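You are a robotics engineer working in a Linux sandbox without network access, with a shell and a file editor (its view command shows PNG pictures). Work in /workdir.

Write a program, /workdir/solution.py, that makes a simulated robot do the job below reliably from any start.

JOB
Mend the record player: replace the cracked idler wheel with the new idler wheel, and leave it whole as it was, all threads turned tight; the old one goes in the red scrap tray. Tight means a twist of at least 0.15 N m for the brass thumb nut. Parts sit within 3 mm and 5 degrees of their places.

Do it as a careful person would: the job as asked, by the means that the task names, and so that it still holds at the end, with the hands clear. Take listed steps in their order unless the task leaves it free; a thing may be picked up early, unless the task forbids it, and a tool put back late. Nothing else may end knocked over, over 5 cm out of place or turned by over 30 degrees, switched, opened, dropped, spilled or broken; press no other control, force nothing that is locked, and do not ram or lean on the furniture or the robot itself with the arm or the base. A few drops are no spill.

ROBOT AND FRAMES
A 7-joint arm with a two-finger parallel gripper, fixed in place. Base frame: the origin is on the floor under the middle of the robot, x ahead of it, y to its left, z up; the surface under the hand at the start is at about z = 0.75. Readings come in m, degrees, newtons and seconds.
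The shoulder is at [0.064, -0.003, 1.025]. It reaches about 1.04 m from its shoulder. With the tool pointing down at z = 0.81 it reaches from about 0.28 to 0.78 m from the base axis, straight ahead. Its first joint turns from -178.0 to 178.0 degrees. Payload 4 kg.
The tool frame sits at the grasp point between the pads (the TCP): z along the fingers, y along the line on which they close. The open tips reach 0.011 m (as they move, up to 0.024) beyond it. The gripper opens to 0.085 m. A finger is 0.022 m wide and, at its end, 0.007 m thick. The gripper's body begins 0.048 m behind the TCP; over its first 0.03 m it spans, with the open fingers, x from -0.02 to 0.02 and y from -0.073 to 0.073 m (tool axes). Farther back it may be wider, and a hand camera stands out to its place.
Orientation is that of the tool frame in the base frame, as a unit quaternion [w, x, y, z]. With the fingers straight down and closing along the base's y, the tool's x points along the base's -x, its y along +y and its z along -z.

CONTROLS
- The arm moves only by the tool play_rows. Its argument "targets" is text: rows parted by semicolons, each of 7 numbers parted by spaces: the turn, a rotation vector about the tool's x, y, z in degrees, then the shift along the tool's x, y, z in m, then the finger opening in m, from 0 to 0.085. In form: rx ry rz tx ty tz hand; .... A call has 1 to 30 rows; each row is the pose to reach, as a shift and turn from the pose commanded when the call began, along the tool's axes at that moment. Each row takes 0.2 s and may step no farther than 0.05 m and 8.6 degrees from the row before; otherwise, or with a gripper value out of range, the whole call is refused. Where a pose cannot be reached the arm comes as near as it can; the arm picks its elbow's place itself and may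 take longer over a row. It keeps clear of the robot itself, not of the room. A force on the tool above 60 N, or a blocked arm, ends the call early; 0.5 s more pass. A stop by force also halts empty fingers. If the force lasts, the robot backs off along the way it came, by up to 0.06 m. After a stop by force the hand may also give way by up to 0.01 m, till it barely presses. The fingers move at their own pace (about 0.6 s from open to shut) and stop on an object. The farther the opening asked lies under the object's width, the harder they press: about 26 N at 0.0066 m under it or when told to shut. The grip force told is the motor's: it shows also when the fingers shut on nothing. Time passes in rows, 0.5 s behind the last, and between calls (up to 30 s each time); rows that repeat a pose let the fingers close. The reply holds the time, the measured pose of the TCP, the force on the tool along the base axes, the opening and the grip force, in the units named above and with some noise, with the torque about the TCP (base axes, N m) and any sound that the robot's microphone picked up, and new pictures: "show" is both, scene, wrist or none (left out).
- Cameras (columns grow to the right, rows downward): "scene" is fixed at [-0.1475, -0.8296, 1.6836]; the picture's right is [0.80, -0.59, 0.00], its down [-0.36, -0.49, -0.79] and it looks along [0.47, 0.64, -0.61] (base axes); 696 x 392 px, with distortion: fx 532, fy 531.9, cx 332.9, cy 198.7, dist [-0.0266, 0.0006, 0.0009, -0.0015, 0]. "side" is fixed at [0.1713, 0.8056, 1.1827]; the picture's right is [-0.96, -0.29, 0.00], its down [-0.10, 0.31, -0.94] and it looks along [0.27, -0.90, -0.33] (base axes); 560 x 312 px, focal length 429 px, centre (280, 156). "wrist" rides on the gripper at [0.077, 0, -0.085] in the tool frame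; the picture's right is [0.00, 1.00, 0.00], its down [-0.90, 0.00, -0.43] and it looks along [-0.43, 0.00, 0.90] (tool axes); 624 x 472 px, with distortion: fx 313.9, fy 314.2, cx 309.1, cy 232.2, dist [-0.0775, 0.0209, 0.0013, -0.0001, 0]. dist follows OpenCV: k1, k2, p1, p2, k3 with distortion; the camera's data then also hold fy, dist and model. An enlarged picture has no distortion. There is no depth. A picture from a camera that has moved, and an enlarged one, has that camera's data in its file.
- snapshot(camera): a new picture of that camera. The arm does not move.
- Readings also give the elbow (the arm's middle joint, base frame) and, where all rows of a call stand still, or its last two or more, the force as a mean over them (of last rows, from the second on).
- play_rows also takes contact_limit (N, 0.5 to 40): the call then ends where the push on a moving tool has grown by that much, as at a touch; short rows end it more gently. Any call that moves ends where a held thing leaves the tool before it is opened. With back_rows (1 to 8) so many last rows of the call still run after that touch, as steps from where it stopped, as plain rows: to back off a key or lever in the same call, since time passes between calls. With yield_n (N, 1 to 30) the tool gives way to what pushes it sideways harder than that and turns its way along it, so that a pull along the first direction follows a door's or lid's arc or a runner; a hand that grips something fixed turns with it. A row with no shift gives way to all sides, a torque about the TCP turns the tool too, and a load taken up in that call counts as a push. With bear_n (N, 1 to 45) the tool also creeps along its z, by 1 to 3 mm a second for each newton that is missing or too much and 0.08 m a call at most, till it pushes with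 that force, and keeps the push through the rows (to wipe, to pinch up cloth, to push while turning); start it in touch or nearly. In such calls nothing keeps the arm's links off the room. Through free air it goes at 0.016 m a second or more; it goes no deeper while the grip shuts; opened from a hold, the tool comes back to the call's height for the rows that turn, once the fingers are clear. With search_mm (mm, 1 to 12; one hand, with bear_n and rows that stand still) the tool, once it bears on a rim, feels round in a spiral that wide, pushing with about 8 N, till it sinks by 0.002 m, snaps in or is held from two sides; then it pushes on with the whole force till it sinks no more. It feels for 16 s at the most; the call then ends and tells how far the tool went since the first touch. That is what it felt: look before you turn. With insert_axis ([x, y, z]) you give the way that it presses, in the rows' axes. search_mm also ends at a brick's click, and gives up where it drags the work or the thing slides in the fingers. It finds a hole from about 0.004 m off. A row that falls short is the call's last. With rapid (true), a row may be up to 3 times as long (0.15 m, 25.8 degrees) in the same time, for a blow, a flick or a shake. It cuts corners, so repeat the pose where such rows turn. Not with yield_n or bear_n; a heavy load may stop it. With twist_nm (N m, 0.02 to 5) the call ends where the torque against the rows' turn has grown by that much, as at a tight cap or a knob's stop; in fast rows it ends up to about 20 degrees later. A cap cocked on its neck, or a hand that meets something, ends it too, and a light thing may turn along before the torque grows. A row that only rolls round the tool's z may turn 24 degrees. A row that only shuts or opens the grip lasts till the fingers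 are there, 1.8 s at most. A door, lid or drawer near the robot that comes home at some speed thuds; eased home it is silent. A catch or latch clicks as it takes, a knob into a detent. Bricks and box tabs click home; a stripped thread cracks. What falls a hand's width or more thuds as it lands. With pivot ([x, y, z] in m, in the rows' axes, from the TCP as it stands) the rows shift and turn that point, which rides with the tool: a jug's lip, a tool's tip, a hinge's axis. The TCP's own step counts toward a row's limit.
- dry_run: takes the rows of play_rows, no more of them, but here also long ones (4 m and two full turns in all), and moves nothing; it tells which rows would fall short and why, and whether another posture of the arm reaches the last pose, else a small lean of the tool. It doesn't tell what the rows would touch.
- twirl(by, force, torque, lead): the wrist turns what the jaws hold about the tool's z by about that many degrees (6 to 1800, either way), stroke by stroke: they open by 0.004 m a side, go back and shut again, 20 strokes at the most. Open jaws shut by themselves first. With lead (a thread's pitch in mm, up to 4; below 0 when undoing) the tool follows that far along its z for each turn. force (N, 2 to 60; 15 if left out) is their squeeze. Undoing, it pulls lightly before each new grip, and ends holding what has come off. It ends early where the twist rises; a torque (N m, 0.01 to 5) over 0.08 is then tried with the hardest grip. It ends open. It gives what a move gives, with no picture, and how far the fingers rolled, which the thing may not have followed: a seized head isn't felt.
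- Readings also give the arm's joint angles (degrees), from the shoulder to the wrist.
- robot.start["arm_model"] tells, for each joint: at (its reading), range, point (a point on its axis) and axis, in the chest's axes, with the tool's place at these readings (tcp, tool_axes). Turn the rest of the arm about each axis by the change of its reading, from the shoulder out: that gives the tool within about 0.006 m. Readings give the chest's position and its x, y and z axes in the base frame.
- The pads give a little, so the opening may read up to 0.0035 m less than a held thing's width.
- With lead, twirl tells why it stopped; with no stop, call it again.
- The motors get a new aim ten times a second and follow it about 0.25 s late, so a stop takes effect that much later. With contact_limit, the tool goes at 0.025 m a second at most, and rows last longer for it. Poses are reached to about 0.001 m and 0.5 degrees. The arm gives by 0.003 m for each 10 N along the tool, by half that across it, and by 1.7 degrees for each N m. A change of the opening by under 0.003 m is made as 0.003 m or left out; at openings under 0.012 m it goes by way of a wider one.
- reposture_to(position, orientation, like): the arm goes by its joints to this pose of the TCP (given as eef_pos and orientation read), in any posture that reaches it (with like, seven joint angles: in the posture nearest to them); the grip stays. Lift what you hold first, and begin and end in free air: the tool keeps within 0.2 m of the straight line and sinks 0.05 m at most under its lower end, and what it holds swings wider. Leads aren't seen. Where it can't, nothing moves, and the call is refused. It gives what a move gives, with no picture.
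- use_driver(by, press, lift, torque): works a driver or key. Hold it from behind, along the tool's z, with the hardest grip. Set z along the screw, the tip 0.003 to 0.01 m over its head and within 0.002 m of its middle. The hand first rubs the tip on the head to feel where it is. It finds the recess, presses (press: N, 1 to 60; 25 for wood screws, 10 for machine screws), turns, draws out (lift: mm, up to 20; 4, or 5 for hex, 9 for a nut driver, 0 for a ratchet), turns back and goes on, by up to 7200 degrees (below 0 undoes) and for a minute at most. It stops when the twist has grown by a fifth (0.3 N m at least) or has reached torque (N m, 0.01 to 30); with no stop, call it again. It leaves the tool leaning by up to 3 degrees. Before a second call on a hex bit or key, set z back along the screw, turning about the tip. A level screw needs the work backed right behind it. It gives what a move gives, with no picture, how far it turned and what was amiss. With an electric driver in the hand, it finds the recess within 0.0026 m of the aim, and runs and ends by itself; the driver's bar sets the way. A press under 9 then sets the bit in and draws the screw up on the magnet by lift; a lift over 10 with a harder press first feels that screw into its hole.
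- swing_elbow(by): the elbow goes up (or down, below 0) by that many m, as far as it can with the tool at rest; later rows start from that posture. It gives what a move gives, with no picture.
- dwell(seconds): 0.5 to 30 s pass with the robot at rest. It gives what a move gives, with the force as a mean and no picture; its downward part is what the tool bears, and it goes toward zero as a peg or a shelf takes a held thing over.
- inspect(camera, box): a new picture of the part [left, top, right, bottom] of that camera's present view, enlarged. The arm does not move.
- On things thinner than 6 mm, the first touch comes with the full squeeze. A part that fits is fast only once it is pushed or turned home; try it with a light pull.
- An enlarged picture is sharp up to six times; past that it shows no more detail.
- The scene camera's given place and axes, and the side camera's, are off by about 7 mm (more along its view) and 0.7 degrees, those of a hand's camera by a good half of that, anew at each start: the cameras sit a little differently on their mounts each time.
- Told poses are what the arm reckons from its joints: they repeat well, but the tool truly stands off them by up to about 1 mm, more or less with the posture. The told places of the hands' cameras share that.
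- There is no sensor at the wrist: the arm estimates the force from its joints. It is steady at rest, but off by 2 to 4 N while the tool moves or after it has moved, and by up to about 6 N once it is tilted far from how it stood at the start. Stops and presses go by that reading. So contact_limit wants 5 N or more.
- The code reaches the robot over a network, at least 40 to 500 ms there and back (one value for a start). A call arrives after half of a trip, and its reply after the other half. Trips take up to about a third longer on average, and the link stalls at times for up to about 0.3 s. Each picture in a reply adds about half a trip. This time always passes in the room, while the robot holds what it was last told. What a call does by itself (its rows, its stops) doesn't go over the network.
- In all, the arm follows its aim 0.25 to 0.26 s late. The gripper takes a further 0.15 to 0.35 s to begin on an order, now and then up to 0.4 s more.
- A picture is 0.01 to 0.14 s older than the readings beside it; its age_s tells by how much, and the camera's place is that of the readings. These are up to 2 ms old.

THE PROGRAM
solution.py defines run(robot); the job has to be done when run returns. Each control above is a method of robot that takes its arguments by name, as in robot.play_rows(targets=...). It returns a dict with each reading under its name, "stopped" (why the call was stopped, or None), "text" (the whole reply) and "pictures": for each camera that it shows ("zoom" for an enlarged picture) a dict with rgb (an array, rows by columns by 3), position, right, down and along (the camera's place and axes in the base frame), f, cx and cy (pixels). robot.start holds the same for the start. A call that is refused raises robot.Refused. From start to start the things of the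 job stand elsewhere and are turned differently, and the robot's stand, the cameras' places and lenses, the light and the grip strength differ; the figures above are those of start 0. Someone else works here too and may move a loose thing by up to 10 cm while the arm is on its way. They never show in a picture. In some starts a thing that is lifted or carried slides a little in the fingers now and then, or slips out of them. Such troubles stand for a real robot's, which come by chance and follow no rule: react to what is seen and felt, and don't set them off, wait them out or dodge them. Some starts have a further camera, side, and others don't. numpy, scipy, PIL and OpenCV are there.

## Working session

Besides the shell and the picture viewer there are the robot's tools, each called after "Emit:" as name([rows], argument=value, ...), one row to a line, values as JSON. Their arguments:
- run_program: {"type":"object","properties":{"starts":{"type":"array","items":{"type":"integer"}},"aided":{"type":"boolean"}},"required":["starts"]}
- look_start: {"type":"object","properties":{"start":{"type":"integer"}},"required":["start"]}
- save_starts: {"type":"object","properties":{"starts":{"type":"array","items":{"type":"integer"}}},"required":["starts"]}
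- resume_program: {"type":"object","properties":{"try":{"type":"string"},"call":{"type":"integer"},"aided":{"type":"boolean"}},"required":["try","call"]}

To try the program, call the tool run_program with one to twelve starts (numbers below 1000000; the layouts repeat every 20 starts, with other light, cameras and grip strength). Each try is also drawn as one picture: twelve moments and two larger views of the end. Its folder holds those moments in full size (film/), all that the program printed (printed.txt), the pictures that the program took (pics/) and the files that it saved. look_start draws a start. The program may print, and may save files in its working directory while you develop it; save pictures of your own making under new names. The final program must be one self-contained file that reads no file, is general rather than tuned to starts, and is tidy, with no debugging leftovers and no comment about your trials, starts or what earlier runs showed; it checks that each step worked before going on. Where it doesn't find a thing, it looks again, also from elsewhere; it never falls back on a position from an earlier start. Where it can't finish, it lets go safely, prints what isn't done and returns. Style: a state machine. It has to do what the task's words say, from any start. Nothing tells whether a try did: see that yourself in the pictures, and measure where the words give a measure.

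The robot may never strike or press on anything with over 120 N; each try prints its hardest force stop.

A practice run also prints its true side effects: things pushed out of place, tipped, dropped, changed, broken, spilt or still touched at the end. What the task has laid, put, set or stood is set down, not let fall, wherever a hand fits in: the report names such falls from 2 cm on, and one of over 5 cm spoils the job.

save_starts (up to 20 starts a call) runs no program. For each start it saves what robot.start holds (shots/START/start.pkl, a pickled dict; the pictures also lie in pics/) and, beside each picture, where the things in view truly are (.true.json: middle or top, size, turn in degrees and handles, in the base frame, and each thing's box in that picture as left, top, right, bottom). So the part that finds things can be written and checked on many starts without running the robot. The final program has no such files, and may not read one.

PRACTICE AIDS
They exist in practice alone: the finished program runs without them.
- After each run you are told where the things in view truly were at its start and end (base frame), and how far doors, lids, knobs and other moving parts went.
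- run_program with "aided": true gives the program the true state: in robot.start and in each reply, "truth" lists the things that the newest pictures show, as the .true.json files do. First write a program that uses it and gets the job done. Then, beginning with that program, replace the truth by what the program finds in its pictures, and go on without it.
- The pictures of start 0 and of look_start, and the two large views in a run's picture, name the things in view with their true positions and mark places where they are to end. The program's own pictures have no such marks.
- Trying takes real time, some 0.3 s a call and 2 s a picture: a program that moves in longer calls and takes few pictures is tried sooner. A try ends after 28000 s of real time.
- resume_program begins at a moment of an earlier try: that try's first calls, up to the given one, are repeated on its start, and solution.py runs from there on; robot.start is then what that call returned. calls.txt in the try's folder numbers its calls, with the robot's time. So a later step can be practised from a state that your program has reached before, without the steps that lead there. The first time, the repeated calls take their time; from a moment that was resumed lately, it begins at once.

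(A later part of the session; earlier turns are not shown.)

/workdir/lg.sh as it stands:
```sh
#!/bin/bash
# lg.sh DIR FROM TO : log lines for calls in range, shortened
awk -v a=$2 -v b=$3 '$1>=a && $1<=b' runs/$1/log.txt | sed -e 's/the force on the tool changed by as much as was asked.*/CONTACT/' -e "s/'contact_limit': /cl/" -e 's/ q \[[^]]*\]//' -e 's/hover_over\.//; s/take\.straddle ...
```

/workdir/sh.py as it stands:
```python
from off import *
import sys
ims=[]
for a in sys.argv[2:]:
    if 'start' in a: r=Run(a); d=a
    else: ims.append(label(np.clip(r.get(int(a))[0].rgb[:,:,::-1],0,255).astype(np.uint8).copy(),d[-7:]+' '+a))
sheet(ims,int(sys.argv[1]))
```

Emit:
run_program(starts=[214,232,233,235,236,237,238,239,240,241,242,246], aided=true)

```text
start 214: the program ran to its end; ended at 1312 s after 426 calls; force stops 0; side effects: none; picture: runs/032_start214/film.png
truly, at the start (base frame, m): portable record player middle [0.383, -0.105, 0.815], turned -84.0 degrees; new idler wheel middle [0.632, 0.199, 0.771], turned -161.0 degrees; record platter middle [0.383, -0.059, 0.846], turned -84.0 degrees; brass thumb nut middle [0.383, -0.059, 0.873], turned -84.0 degrees; red scrap tray top [0.564, -0.358, 0.754], turned -79.0 degrees
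truly, at the end (base frame, m): portable record player middle [0.382, -0.104, 0.815], turned -84.0 degrees; new idler wheel middle [0.344, -0.098, 0.83], turned 154.0 degrees; record platter middle [0.383, -0.059, 0.846], turned -88.0 degrees; brass thumb nut middle [0.383, -0.059, 0.873], turned -78.0 degrees; cracked idler wheel middle [0.564, -0.358, 0.758], turned -37.0 degrees; red scrap tray top [0.565, -0.358, 0.754], turned -79.0 degrees; record player leaflet middle [0.768, -0.105, 0.883], turned -92.0 degrees
[62] T0 [95] T19 [128] T0 [161] T35 [199] T0 [233] T0 [268] T33 [300] T1 [355] Could not turn the thumb nut tight: it has not come down on the platter
The record player is mended.
calls 426 sim 1312 real 2159

start 232: the program ran to its end; ended at 973 s after 394 calls; force stops 0; side effects: none; picture: runs/032_start232/film.png
truly, at the start (base frame, m): portable record player middle [0.426, 0.007, 0.815], turned -86.0 degrees; new idler wheel middle [0.582, 0.258, 0.771], turned -177.0 degrees; record platter middle [0.428, 0.052, 0.846], turned -86.0 degrees; brass thumb nut middle [0.428, 0.052, 0.873], turned -86.0 degrees; red scrap tray top [0.564, -0.295, 0.754], turned -77.0 degrees; record player leaflet middle [0.76, -0.01, 0.883], turned -90.0 degrees; red scrap tray middle [0.564, -0.295, 0.764], turned -77.0 degrees
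truly, at the end (base frame, m): portable record player middle [0.426, 0.007, 0.815], turned -86.0 degrees; new idler wheel middle [0.388, 0.014, 0.83], turned 159.0 degrees; record platter middle [0.428, 0.052, 0.846], turned -103.0 degrees; brass thumb nut middle [0.428, 0.052, 0.873], turned -2.0 degrees; cracked idler wheel middle [0.563, -0.294, 0.758], turned 3.0 degrees; red scrap tray top [0.564, -0.295, 0.754], turned -77.0 degrees; record player leaflet middle [0.76, -0.01, 0.883], turned -90.0 degrees; spares board middle [0.582, 0.258, 0.762], turned -86.0 degrees
[65] T0 [98] T33 [131] T87 [182] T20 [220] T0 [254] T0 [289] T19 [321] T90 The record player is mended.
calls 394 sim 973 real 1660

start 233: the program ran to its end; ended at 891 s after 370 calls; force stops 0; side effects: none; picture: runs/032_start233/film.png
truly, at the start (base frame, m): portable record player middle [0.41, 0.006, 0.815], turned -88.0 degrees; new idler wheel middle [0.585, 0.258, 0.771], turned -176.0 degrees; record platter middle [0.414, 0.051, 0.846], turned -88.0 degrees; brass thumb nut middle [0.414, 0.051, 0.873], turned -88.0 degrees; red scrap tray top [0.588, -0.316, 0.754], turned -83.0 degrees; spares board middle [0.585, 0.258, 0.762], turned -86.0 degrees
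truly, at the end (base frame, m): portable record player middle [0.41, 0.006, 0.815], turned -88.0 degrees; new idler wheel middle [0.373, 0.014, 0.83], turned 158.0 degrees; record platter middle [0.414, 0.051, 0.846], turned -95.0 degrees; brass thumb nut middle [0.414, 0.051, 0.873], turned 69.0 degrees; cracked idler wheel middle [0.59, -0.316, 0.758], turned 138.0 degrees; red scrap tray top [0.588, -0.316, 0.754], turned -83.0 degrees; spares board middle [0.585, 0.258, 0.762], turned -86.0 degrees; record player leaflet middle [0.768, -0.015, 0.883], turned -87.0 degrees
[62] T0 [95] T25 [128] T0 [162] T180 [199] T0 [232] T87 [285] T0 [318] T0 The record player is mended.
calls 370 sim 891 real 1671

start 235: the program ran to its end; ended at 959 s after 414 calls; force stops 0; side effects: none; picture: runs/032_start235/film.png
truly, at the start (base frame, m): portable record player middle [0.355, 0.397, 0.815], turned -38.0 degrees; new idler wheel middle [0.389, 0.658, 0.771], turned -135.0 degrees; record platter middle [0.322, 0.429, 0.846], turned -38.0 degrees; brass thumb nut middle [0.322, 0.429, 0.873], turned -38.0 degrees; red scrap tray top [0.749, 0.229, 0.754], turned -72.0 degrees
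truly, at the end (base frame, m): portable record player middle [0.355, 0.397, 0.815], turned -38.0 degrees; new idler wheel middle [0.324, 0.375, 0.83], turned 6.0 degrees; record platter middle [0.322, 0.429, 0.846], turned -48.0 degrees; brass thumb nut middle [0.322, 0.429, 0.873], turned -140.0 degrees; cracked idler wheel middle [0.749, 0.229, 0.758], turned -68.0 degrees; red scrap tray top [0.749, 0.23, 0.754], turned -72.0 degrees; spares board middle [0.39, 0.657, 0.762], turned -45.0 degrees
[65] T0 [98] T19 [131] T0 [165] T0 [201] T180 [234] T87 [297] T31 [333] T180 The record player is mended.
calls 414 sim 959 real 1666

start 236: the program ran to its end; ended at 1017 s after 355 calls; force stops 0; side effects: none; picture: runs/032_start236/film.png
truly, at the start (base frame, m): portable record player middle [0.423, 0.385, 0.815], turned -47.0 degrees; new idler wheel middle [0.344, 0.695, 0.771], turned -130.0 degrees; record platter middle [0.396, 0.421, 0.846], turned -47.0 degrees; brass thumb nut middle [0.396, 0.421, 0.873], turned -47.0 degrees; red scrap tray top [0.709, 0.298, 0.754], turned -75.0 degrees; red scrap tray middle [0.709, 0.298, 0.764], turned -75.0 degrees
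truly, at the end (base frame, m): portable record player middle [0.422, 0.385, 0.815], turned -47.0 degrees; new idler wheel middle [0.388, 0.367, 0.83], turned -25.0 degrees; record platter middle [0.396, 0.421, 0.846], turned -49.0 degrees; brass thumb nut middle [0.396, 0.421, 0.873], turned 180.0 degrees; cracked idler wheel middle [0.708, 0.297, 0.758], turned -119.0 degrees; red scrap tray top [0.71, 0.298, 0.754], turned -75.0 degrees; record player leaflet middle [0.653, 0.639, 0.883], turned -46.0 degrees; spares board middle [0.343, 0.696, 0.762], turned -39.0 degrees
[61] T1 [94] T49 [127] T0 [160] T18 [202] T20 [236] T0 [271] T12 [303] T0 The record player is mended.
calls 355 sim 1017 real 1671

start 237: the program ran to its end; ended at 1003 s after 408 calls; force stops 0; side effects: none; picture: runs/032_start237/film.png
truly, at the start (base frame, m): portable record player middle [0.377, -0.025, 0.815], turned -86.0 degrees; new idler wheel middle [0.586, 0.249, 0.771], turned 175.0 degrees; record platter middle [0.379, 0.021, 0.846], turned -86.0 degrees; brass thumb nut middle [0.379, 0.021, 0.873], turned -86.0 degrees; red scrap tray top [0.564, -0.315, 0.754], turned -69.0 degrees; record player leaflet middle [0.76, -0.01, 0.883], turned -90.0 degrees
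truly, at the end (base frame, m): portable record player middle [0.377, -0.025, 0.815], turned -86.0 degrees; new idler wheel middle [0.339, -0.017, 0.83], turned 139.0 degrees; record platter middle [0.379, 0.021, 0.846], turned -94.0 degrees; brass thumb nut middle [0.379, 0.021, 0.873], turned 124.0 degrees; cracked idler wheel middle [0.564, -0.315, 0.758], turned -178.0 degrees; red scrap tray top [0.564, -0.315, 0.754], turned -69.0 degrees; spares board middle [0.586, 0.249, 0.762], turned -95.0 degrees; record player leaflet middle [0.76, -0.01, 0.883], turned -90.0 degrees
[62] T90 [121] T0 [155] T0 [188] T19 [226] T11 [260] T87 [324] T19 [356] T0 The record player is mended.
calls 408 sim 1002 real 1779

start 238: the program ran to its end; ended at 901 s after 371 calls; force stops 0; side effects: none; picture: runs/032_start238/film.png
truly, at the start (base frame, m): portable record player middle [0.424, 0.298, 0.815], turned -48.0 degrees; new idler wheel middle [0.35, 0.543, 0.771], turned -134.0 degrees; record platter middle [0.397, 0.335, 0.846], turned -48.0 degrees; brass thumb nut middle [0.397, 0.335, 0.873], turned -48.0 degrees; red scrap tray top [0.699, 0.167, 0.754], turned -48.0 degrees; red scrap tray middle [0.699, 0.167, 0.764], turned -48.0 degrees; record player leaflet middle [0.644, 0.499, 0.883], turned -45.0 degrees
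truly, at the end (base frame, m): portable record player middle [0.424, 0.298, 0.815], turned -48.0 degrees; new idler wheel middle [0.39, 0.28, 0.83], turned 163.0 degrees; record platter middle [0.397, 0.335, 0.846], turned -63.0 degrees; brass thumb nut middle [0.397, 0.335, 0.873], turned 119.0 degrees; cracked idler wheel middle [0.7, 0.167, 0.758], turned 61.0 degrees; red scrap tray top [0.7, 0.167, 0.754], turned -48.0 degrees; record player leaflet middle [0.644, 0.499, 0.883], turned -45.0 degrees; spares board middle [0.349, 0.543, 0.762], turned -44.0 degrees
[66] T0 [99] T19 [133] T0 [166] T55 [218] T0 [252] T0 [287] T29 [319] T1 The record player is mended.
calls 371 sim 901 real 1669

start 239: the program ran to its end; ended at 1986 s after 573 calls; force stops 0; side effects: none; picture: runs/032_start239/film.png
truly, at the start (base frame, m): portable record player middle [0.339, 0.404, 0.815], turned -35.0 degrees; new idler wheel middle [0.227, 0.668, 0.771], turned -125.0 degrees; record platter middle [0.305, 0.434, 0.846], turned -35.0 degrees; brass thumb nut middle [0.305, 0.434, 0.873], turned -35.0 degrees; red scrap tray top [0.593, 0.27, 0.754], turned -46.0 degrees
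truly, at the end (base frame, m): portable record player middle [0.339, 0.404, 0.815], turned -35.0 degrees; new idler wheel middle [0.227, 0.668, 0.771], turned -125.0 degrees; record platter middle [0.305, 0.434, 0.846], turned -35.0 degrees; brass thumb nut middle [0.317, 0.431, 0.88], turned 17.0 degrees; red scrap tray top [0.593, 0.27, 0.754], turned -46.0 degrees
[65] T39 [91] Could not take off the thumb nut: the thumb nut does not show from close by
[156] Could not take off the thumb nut: the thumb nut does not show from close by
[344] Could not take off the thumb nut: the thumb nut does not show from close by
[394] Could not take off the thumb nut: the thumb nut does not show from close by
[571] Could not take off the thumb nut: the thumb nut does not show from close by
Not done: take off the thumb nut; take off the platter; take off the keeper cap; put the cracked wheel in the scrap tray; fit the new wheel; press the keeper cap on; put the platter back; put the thumb nut on the spindle; turn the thumb nut tight
calls 573 sim 1986 real 3550

start 240: the program ran to its end; ended at 979 s after 411 calls; force stops 0; side effects: none; picture: runs/032_start240/film.png
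truly, at the start (base frame, m): portable record player middle [0.388, -0.012, 0.815], turned -97.0 degrees; new idler wheel middle [0.59, 0.29, 0.771], turned 180.0 degrees; record platter middle [0.399, 0.032, 0.846], turned -97.0 degrees; brass thumb nut middle [0.399, 0.032, 0.873], turned -97.0 degrees; red scrap tray top [0.582, -0.27, 0.754], turned -109.0 degrees; spares board middle [0.59, 0.29, 0.762], turned -90.0 degrees
truly, at the end (base frame, m): portable record player middle [0.388, -0.011, 0.815], turned -97.0 degrees; new idler wheel middle [0.353, 0.003, 0.83], turned 98.0 degrees; record platter middle [0.399, 0.033, 0.846], turned -106.0 degrees; brass thumb nut middle [0.398, 0.033, 0.873], turned -71.0 degrees; cracked idler wheel middle [0.582, -0.27, 0.758], turned 95.0 degrees; red scrap tray top [0.582, -0.27, 0.754], turned -109.0 degrees; record player leaflet middle [0.762, 0.042, 0.883], turned -91.0 degrees
[63] T180 [129] T19 [162] T87 [213] T15 [253] T0 [287] T0 [317] Could not put the platter back: the platter left the fingers
[352] T0 The record player is mended.
calls 411 sim 979 real 1719

start 241: the program ran to its end; ended at 890 s after 371 calls; force stops 0; side effects: none; picture: runs/032_start241/film.png
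truly, at the start (base frame, m): portable record player middle [0.388, -0.086, 0.815], turned -96.0 degrees; new idler wheel middle [0.583, 0.24, 0.771], turned 173.0 degrees; record platter middle [0.398, -0.041, 0.846], turned -96.0 degrees; brass thumb nut middle [0.398, -0.041, 0.873], turned -96.0 degrees; red scrap tray top [0.59, -0.27, 0.754], turned -90.0 degrees; record player leaflet middle [0.76, -0.01, 0.883], turned -90.0 degrees; red scrap tray middle [0.59, -0.27, 0.764], turned -90.0 degrees
truly, at the end (base frame, m): portable record player middle [0.388, -0.086, 0.815], turned -96.0 degrees; new idler wheel middle [0.352, -0.072, 0.83], turned -123.0 degrees; record platter middle [0.397, -0.042, 0.846], turned -110.0 degrees; brass thumb nut middle [0.397, -0.041, 0.873], turned -79.0 degrees; cracked idler wheel middle [0.59, -0.272, 0.758], turned -83.0 degrees; red scrap tray top [0.59, -0.27, 0.754], turned -90.0 degrees; record player leaflet middle [0.76, -0.01, 0.883], turned -90.0 degrees; red scrap tray middle [0.59, -0.27, 0.764], turned -90.0 degrees
[62] T0 [95] T32 [128] T0 [161] T17 [197] T19 [231] T0 [266] T31 [298] T90 The record player is mended.
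calls 371 sim 890 real 1686

start 242: the program ran to its end; ended at 1121 s after 455 calls; force stops 1, the hardest at 60 N; side effects: none; picture: runs/032_start242/film.png
truly, at the start (base frame, m): portable record player middle [0.272, 0.348, 0.815], turned -39.0 degrees; new idler wheel middle [0.237, 0.661, 0.771], turned -135.0 degrees; record platter middle [0.24, 0.381, 0.846], turned -39.0 degrees; brass thumb nut middle [0.24, 0.381, 0.873], turned -39.0 degrees; red scrap tray top [0.617, 0.258, 0.754], turned -47.0 degrees; spares board middle [0.237, 0.661, 0.762], turned -45.0 degrees
truly, at the end (base frame, m): portable record player middle [0.271, 0.349, 0.815], turned -39.0 degrees; new idler wheel middle [0.241, 0.326, 0.83], turned -153.0 degrees; record platter middle [0.24, 0.381, 0.846], turned -44.0 degrees; brass thumb nut middle [0.24, 0.381, 0.873], turned -92.0 degrees; cracked idler wheel middle [0.617, 0.258, 0.758], turned -100.0 degrees; red scrap tray top [0.618, 0.258, 0.754], turned -47.0 degrees; spares board middle [0.237, 0.661, 0.762], turned -45.0 degrees; record player leaflet middle [0.554, 0.603, 0.883], turned -47.0 degrees
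[63] T40 [116] T0 [149] T0 [183] T180 [221] T10 [254] T87 [269] Could not press the keeper cap on: a move ended early: stopped in row 8: the force on the tool passed its limit at 60 N (the readings are from after the stop); the commanded pose is now the measured one
[333] T33 [368] T180 The record player is mended.
calls 455 sim 1121 real 1939

start 246: the program ran to its end; ended at 838 s after 354 calls; force stops 0; side effects: none; picture: runs/032_start246/film.png
truly, at the start (base frame, m): portable record player middle [0.368, 0.339, 0.815], turned -45.0 degrees; new idler wheel middle [0.302, 0.674, 0.771], turned -130.0 degrees; record platter middle [0.34, 0.374, 0.846], turned -45.0 degrees; brass thumb nut middle [0.34, 0.374, 0.873], turned -45.0 degrees; red scrap tray top [0.682, 0.254, 0.754], turned -34.0 degrees
truly, at the end (base frame, m): portable record player middle [0.368, 0.339, 0.815], turned -45.0 degrees; new idler wheel middle [0.335, 0.32, 0.83], turned -152.0 degrees; record platter middle [0.34, 0.374, 0.846], turned -53.0 degrees; brass thumb nut middle [0.34, 0.374, 0.873], turned -133.0 degrees; cracked idler wheel middle [0.63, 0.267, 0.773], turned -76.0 degrees; red scrap tray top [0.682, 0.254, 0.754], turned -34.0 degrees; record player leaflet middle [0.599, 0.62, 0.883], turned -45.0 degrees; spares board middle [0.303, 0.674, 0.762], turned -40.0 degrees
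[63] T90 [113] T30 [146] T0 [180] T41 [201] T0 [235] T0 [270] T19 [302] T1 The record player is mended.
calls 354 sim 838 real 1645
```

```bash
cd /workdir; grep "DROP\|LOOK\|PICK\|SETB" runs/032_start239/log.txt | sed -n '4,30p' | cut -c1-170; echo; ./lg.sh 032_start242 254 272 190; echo; ./lg.sh 032_start214 312 362 190 | grep -v "travel\|look_down"
```

```text
 53  213.0   LOOK thumb nut True [(0.93, 0)] moved [0.0 -0.0 2.1] tilt 0.0 pin 4.4 | err [0.5 -0.5 -0.8] tilt 0
 65  272.5   DROP thumb nut at [7.3 2.9 98.0] -> [11.0 4.4 60.2] tilt 39
 65  272.5 SETBACK T39
 70  274.9   PICK thumb nut True [(0.68, 40), (0.65, 40)] [318.2 432.9 884.3] 40 | true [317.0 431.0 880.0] 39
 76  302.1   LOOK thumb nut False [(0.58, 0)] | err [1.0 -1.5 4.6] tilt 39
 79  307.6   LOOK thumb nut False [(0.69, 40)] | err [-5.1 1.3 -7.2] tilt 39
 82  314.7   LOOK thumb nut False [(0.48, 90)] | err [0.5 -0.1 0.4] tilt 39
 85  320.7   LOOK thumb nut False [(0.48, 90)] | err [-2.6 14.5 -0.2] tilt 39
 88  325.4   LOOK thumb nut False [(0.49, 90)] | err [-16.8 3.8 -14.2] tilt 39
 91  329.8   LOOK thumb nut False [None] | err [-16.0 5.1 -14.2] tilt 39
 91  329.8 SETBACK the thumb nut does not show from close by
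 98  337.7   PICK thumb nut True [None, (0.42, 90), None] [204.9 632.3 762.8] 90 | true [317.0 431.0 880.0] 39
103  363.7   LOOK thumb nut False [(0.44, 90)] | err [-105.1 196.7 -117.3] tilt 39
106  367.8   LOOK thumb nut False [None] | err [-94.0 223.3 -92.0] tilt 39
112  373.1   PICK thumb nut True [(0.59, 91), (0.47, 95), (0.6, 91)] [213.5 628.1 762.9] 91 | true [317.0 431.0 880.0] 39
118  396.4   LOOK thumb nut False [None] | err [-102.5 196.1 -117.2] tilt 39
124  402.1   PICK thumb nut True [(0.6, 91), None, None] [193.8 642.1 762.8] 91 | true [317.0 431.0 880.0] 39
130  425.7   LOOK thumb nut False [None] | err [-125.3 194.1 -116.9] tilt 39
137  431.2   PICK thumb nut True [(0.47, 88), (0.45, 87), (0.53, 90), (0.46, 91)] [196.3 640.1 762.8] 90 | true [317.0 431.0 880.0] 39
143  455.6   LOOK thumb nut False [None] | err [-123.6 211.1 -117.2] tilt 39
150  461.2   PICK thumb nut True [(0.63, 90), (0.43, 86), None, (0.53, 91)] [193.4 641.7 762.8] 90 | true [317.0 431.0 880.0] 39
156  484.5   LOOK thumb nut False [None] | err [-123.1 210.8 -117.1] tilt 39
156  484.5 SETBACK the thumb nut does not show from close by
164  491.1   PICK thumb nut True [None, None, None, (0.47, 87)] [359.9 660.1 763.1] 87 | true [317.0 431.0 880.0] 39
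170  517.5   LOOK thumb nut False [None] | err [22.7 231.2 -116.8] tilt 39
180  522.4   PICK thumb nut True [(0.46, 89), (0.49, 93), None, (0.49, 96), None, None, (0.48, 89)] [452.9 609.6 763.1] 93 | true [317.0 431.0 880.0] 39
191  545.9   PICK thumb nut True [None, None, None, (0.45, 92), None, (0.44, 55)] [403.5 745.7 763.0] 92 | true [317.0 431.0 880.0] 39

254  580.4   DROP keeper cap at [58.9 -35.3 62.7] -> [67.2 -36.3 8.6] tilt 87
254  580.4 SETBACK T87
255  581.8 recover.rise_to.move 3  [280.3 340.8 1098.7] F [-0.3, -1.4, 0.0] g 0.0851 0.1  
255  581.8 STATE FIT_CAP
256  583.0 slide_on.str.search.lookouts.look_down_on.move 3  [295.9 366.6 1069.4] F [0.7, -1.4, 0.8] g 0.0851 0.2  
265  583.0   PICK keeper cap True [(0.53, 88), (0.64, 91), (0.49, 88), (0.49, 0), (0.57, 91), (0.54, 64), (0.55, 90), (0.55, 34)] [403.2 349.9 873.5] 91 | true [270.0 310.0 828.0] 87
266  638.1 slide_on.str.search.look_down_on.move 10  [550.2 387.4 1070.1] F [-0.2, -2.1, -0.5] g 0.0851 0.0  
268  645.5 slide_on.str.travel 12  [368.7 339.8 1070.8] F [0.6, -1.5, 1.1] g 0.0344 0.1  
269  647.8 slide_on.str.travel.move 8  [368.5 339.9 886.2] F [-0.6, -1.6, 2.8] g 0.0344 0.1 stopped in row 8: the force on the tool passed its limit at 60 N (the readings are from after the 
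269  647.8 SETBACK a move ended early: stopped in row 8: the force on the tool passed its limit at 60 N (the readings are from after the stop); the commanded pose is now the measured one
270  649.0 recover.rise_to.move 3  [369.0 339.7 916.1] F [1.3, -3.2, 0.7] g 0.0344 0.0  ['stops so far: 1, the hardest at 60 N']
270  649.0 STATE FIT_CAP
271  650.2 slide_on.str.travel.move 3  [371.7 337.2 883.3] F [3.2, -9.6, 21.5] g 0.0376 6.3  ['stops so far: 1, the hardest at 60 N']
272  650.2   LOOK keeper cap False [(0.55, 100)] | err [95.9 26.4 -0.6] tilt 87

314  655.5   TRACK [-0.2 0.7 0.0] yaw -84.33 support 0.74
315  655.5   HOLD thumb nut slid(tool) [0.0 0.5 0.0] tilt 0.2 | err(tool) [1.9 -0.1 -0.9] tilt 1
316  657.2 slide_on.bring_over.move 2  [382.6 -59.2 917.9] F [-0.3, -0.8, -0.1] g 0.0255 45.1  
317  658.7 slide_on.feel 2 {cl6.0} [382.2 -58.3 907.0] F [-2.4, 0.2, -0.7] g 0.0255 45.0 stopped in row 2: CONTACT
318  659.5 slide_on.feel 1  [382.2 -58.4 907.0] F [-2.9, 0.2, 1.7] g 0.0255 44.8  
319  660.4 slide_on.feel 1  [382.2 -58.4 907.0] F [-2.4, -0.1, -0.8] g 0.0255 44.5  
320  663.4 slide_on.press.play 6 {'bear_n': 9, 'search_mm': 4} [383.8 -59.0 900.1] F [-1.4, -1.3, 0.4] g 0.0253 44.7 stopped in row 6: it sank and bears again, or is held from two sides; the
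321  664.4 slide_on.feel 1 {cl6.0} [383.8 -59.0 900.1] F [-1.3, -1.1, -0.3] g 0.0253 45.1 stopped in row 1: CONTACT
322  665.7 let_go.set_opening.play 1  [383.7 -59.0 900.1] F [-1.7, -0.8, -0.3] g 0.0425 0.1  
323  666.7 let_go 2  [383.4 -59.3 926.8] F [-1.1, 0.1, -0.6] g 0.0425 0.0  
323  666.7 STATE TIGHTEN_NUT
325  668.0   TRACK [-0.5 -0.1 0.0] yaw -84.33 support 0.77
326  668.0   LOOK thumb nut True [(0.91, 0)] moved [-1.0 -0.0 -2.1] tilt 0.0 pin 5.1 | err [-0.2 -0.7 -1.1] tilt 0
327  669.9 tighten_nut.straddle.move 2  [382.9 -59.8 924.4] F [-0.3, 0.5, 0.0] g 0.0425 0.1  
328  671.6 tighten_nut.straddle.feel 2 {cl6.0} [382.4 -59.5 896.9] F [-0.8, -0.8, -0.5] g 0.0425 0.1  
329  734.0 tighten_nut.turn_nut.twirl 1 {'by': 1800, 'lead': 1.0, 'force': 15, 'torque': 0.3} [383.2 -59.0 895.5] F [-1.5, 0.7, 1.1] g 0.038 0.0  ['fingers rolled: 870.0', 'strokes: 6']
330  735.1 tighten_nut.turn_nut 2  [383.7 -58.0 922.2] F [0.5, -0.8, -1.0] g 0.038 0.0  
331  736.0 tighten_nut.turn_nut.raise_elbow 1 {'by': 0.3} [383.6 -58.1 921.8] F [0.5, -0.9, -1.0] g 0.038 0.1  ['out of reach, approached as far as the arm can: row 1']
335  743.2   TRACK [0.1 0.3 0.0] yaw -84.33 support 0.8
336  743.2   LOOK thumb nut True [(0.89, 0)] moved [-0.0 -0.1 -2.1] tilt 0.0 pin 3.1 | err [-0.1 -0.4 -1.2] tilt 0
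337  744.8 tighten_nut.straddle.move 2  [383.2 -59.4 921.7] F [-1.0, 0.3, 0.0] g 0.042 0.1  
338  746.5 tighten_nut.straddle.feel 2 {cl6.0} [383.4 -59.8 895.5] F [0.4, 0.2, -0.7] g 0.042 0.0  
339  813.4 tighten_nut.turn_nut.twirl 1 {'by': 1800, 'lead': 1.0, 'force': 15, 'torque': 0.3} [383.3 -59.1 893.2] F [-1.0, 0.0, -0.3] g 0.038 0.0  ['fingers rolled: 960.0', 'strokes: 6']
340  814.4 tighten_nut.turn_nut 2  [382.9 -59.4 918.9] F [0.5, -2.5, 0.4] g 0.038 0.1  
341  815.4 tighten_nut.turn_nut.raise_elbow 1 {'by': 0.3} [383.0 -59.5 918.7] F [0.4, -2.4, 0.4] g 0.038 0.1  ['out of reach, approached as far as the arm can: row 1']
345  824.9   TRACK [-0.2 -0.1 0.0] yaw -84.33 support 0.8
346  824.9   LOOK thumb nut True [(0.82, 0)] moved [0.0 0.1 -3.0] tilt 0.0 pin 0.1 | err [-0.2 -0.5 -1.2] tilt 0
347  826.6 tighten_nut.straddle.move 2  [383.0 -59.2 919.5] F [-0.7, -0.9, -0.4] g 0.042 0.0  
348  828.3 tighten_nut.straddle.feel 2 {cl6.0} [382.6 -59.8 891.9] F [-0.2, -0.2, -0.9] g 0.042 0.0  
349  860.0 tighten_nut.turn_nut.twirl 1 {'by': 1800, 'lead': 1.0, 'force': 15, 'torque': 0.3} [382.9 -59.7 891.4] F [0.1, -1.0, -1.2] g 0.038 0.1 the twist at the wrist rose to the torque as
350  861.0 tighten_nut.turn_nut 2  [382.8 -59.6 917.9] F [-0.6, 0.0, -0.9] g 0.038 0.0  
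351  862.6 tighten_nut.turn_nut.raise_elbow 1 {'by': 0.3} [382.8 -59.4 917.6] F [-1.0, -1.1, -0.1] g 0.038 0.0  ['out of reach, approached as far as the arm can: row 1']
354  867.9   TRACK [0.2 0.1 0.0] yaw -84.33 support 0.83
355  867.9   LOOK thumb nut True [(0.86, 0)] moved [0.0 0.0 -2.0] tilt 0.0 pin -2.0 | err [-0.0 -0.4 -2.2] tilt 0
355  867.9 SETBACK it has not come down on the platter
356  869.7 recover.rise_to.move 3  [382.6 -59.2 949.4] F [0.3, -1.3, -1.9] g 0.042 0.1  
356  869.7 STATE FIT_NUT
358  871.1   TRACK [-0.0 -0.2 0.0] yaw -84.33 support 0.81
359  871.1   LOOK thumb nut True [(0.89, 0)] moved [-0.0 -0.1 1.0] tilt 0.0 pin -0.9 | err [-0.1 -0.7 -1.2] tilt 0
360  872.9 slide_on.str.move 2  [383.3 -58.4 918.2] F [0.8, -1.2, 0.2] g 0.042 0.1  
361  874.6 slide_on.str.feel 2 {cl6.0} [382.3 -59.7 891.5] F [-0.6, 0.3, 0.2] g 0.042 0.1  
362  938.5 slide_on.take.turn_nut.twirl 1 {'by': -1800, 'lead': -1.0, 'force': 25} [382.7 -59.1 893.1] F [-1.5, -1.6, -0.4] g 0.0393 0.0  ['fingers rolled: -780.0', 'strokes: 5']
```

```bash
cd /workdir; python sh.py 4 032_start239 69 76 79 82 94 98 032_start242 257 265
```

```text
Traceback (most recent call last):
  File "/workdir/sh.py", line 6, in <module>
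    else: ims.append(label(np.clip(r.get(int(a))[0].rgb[:,:,::-1],0,255).astype(np.uint8).copy(),d[-7:]+' '+a))
                                   ~~~~~^^^^^^^^
  File "/workdir/off.py", line 37, in get
    m=s.by[n]; P=lambda x: None if x is None else Pose(*x)
      ~~~~^^^
KeyError: 94
```

View /workdir/v/a.png

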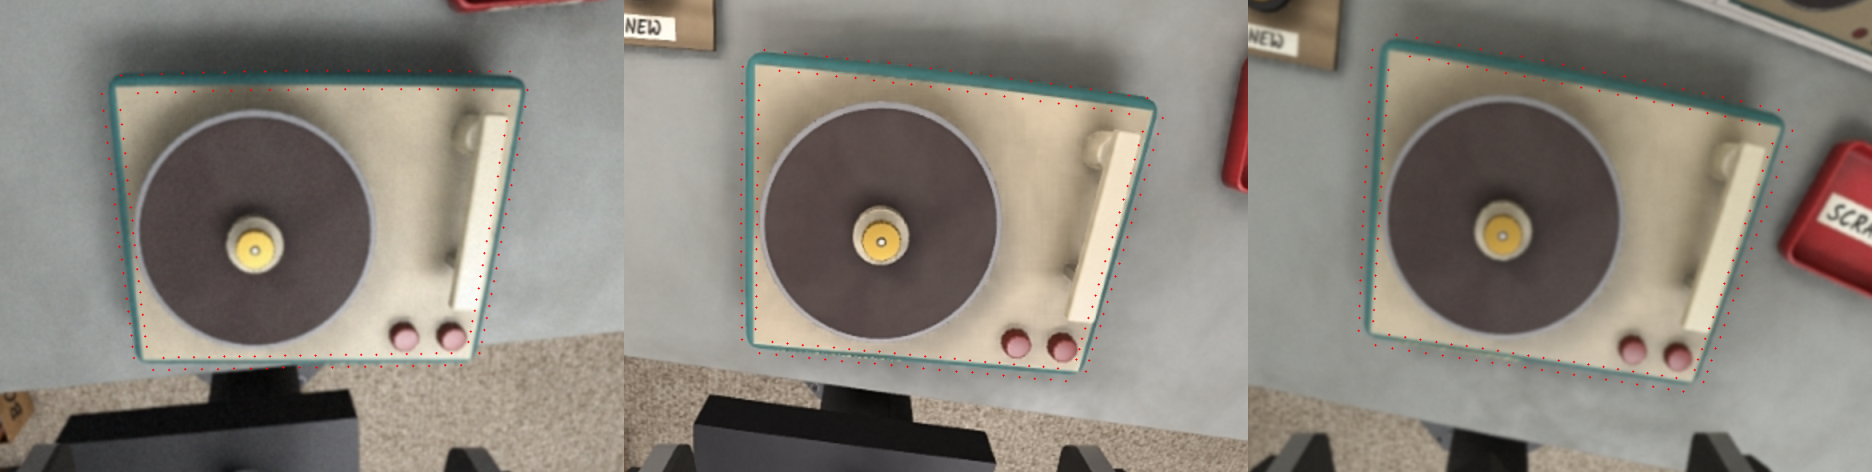

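```bash
cd /workdir; python sh.py 4 032_start239 69 76 79 82 95 98 032_start242 257 265
```

```text
(no output)
```

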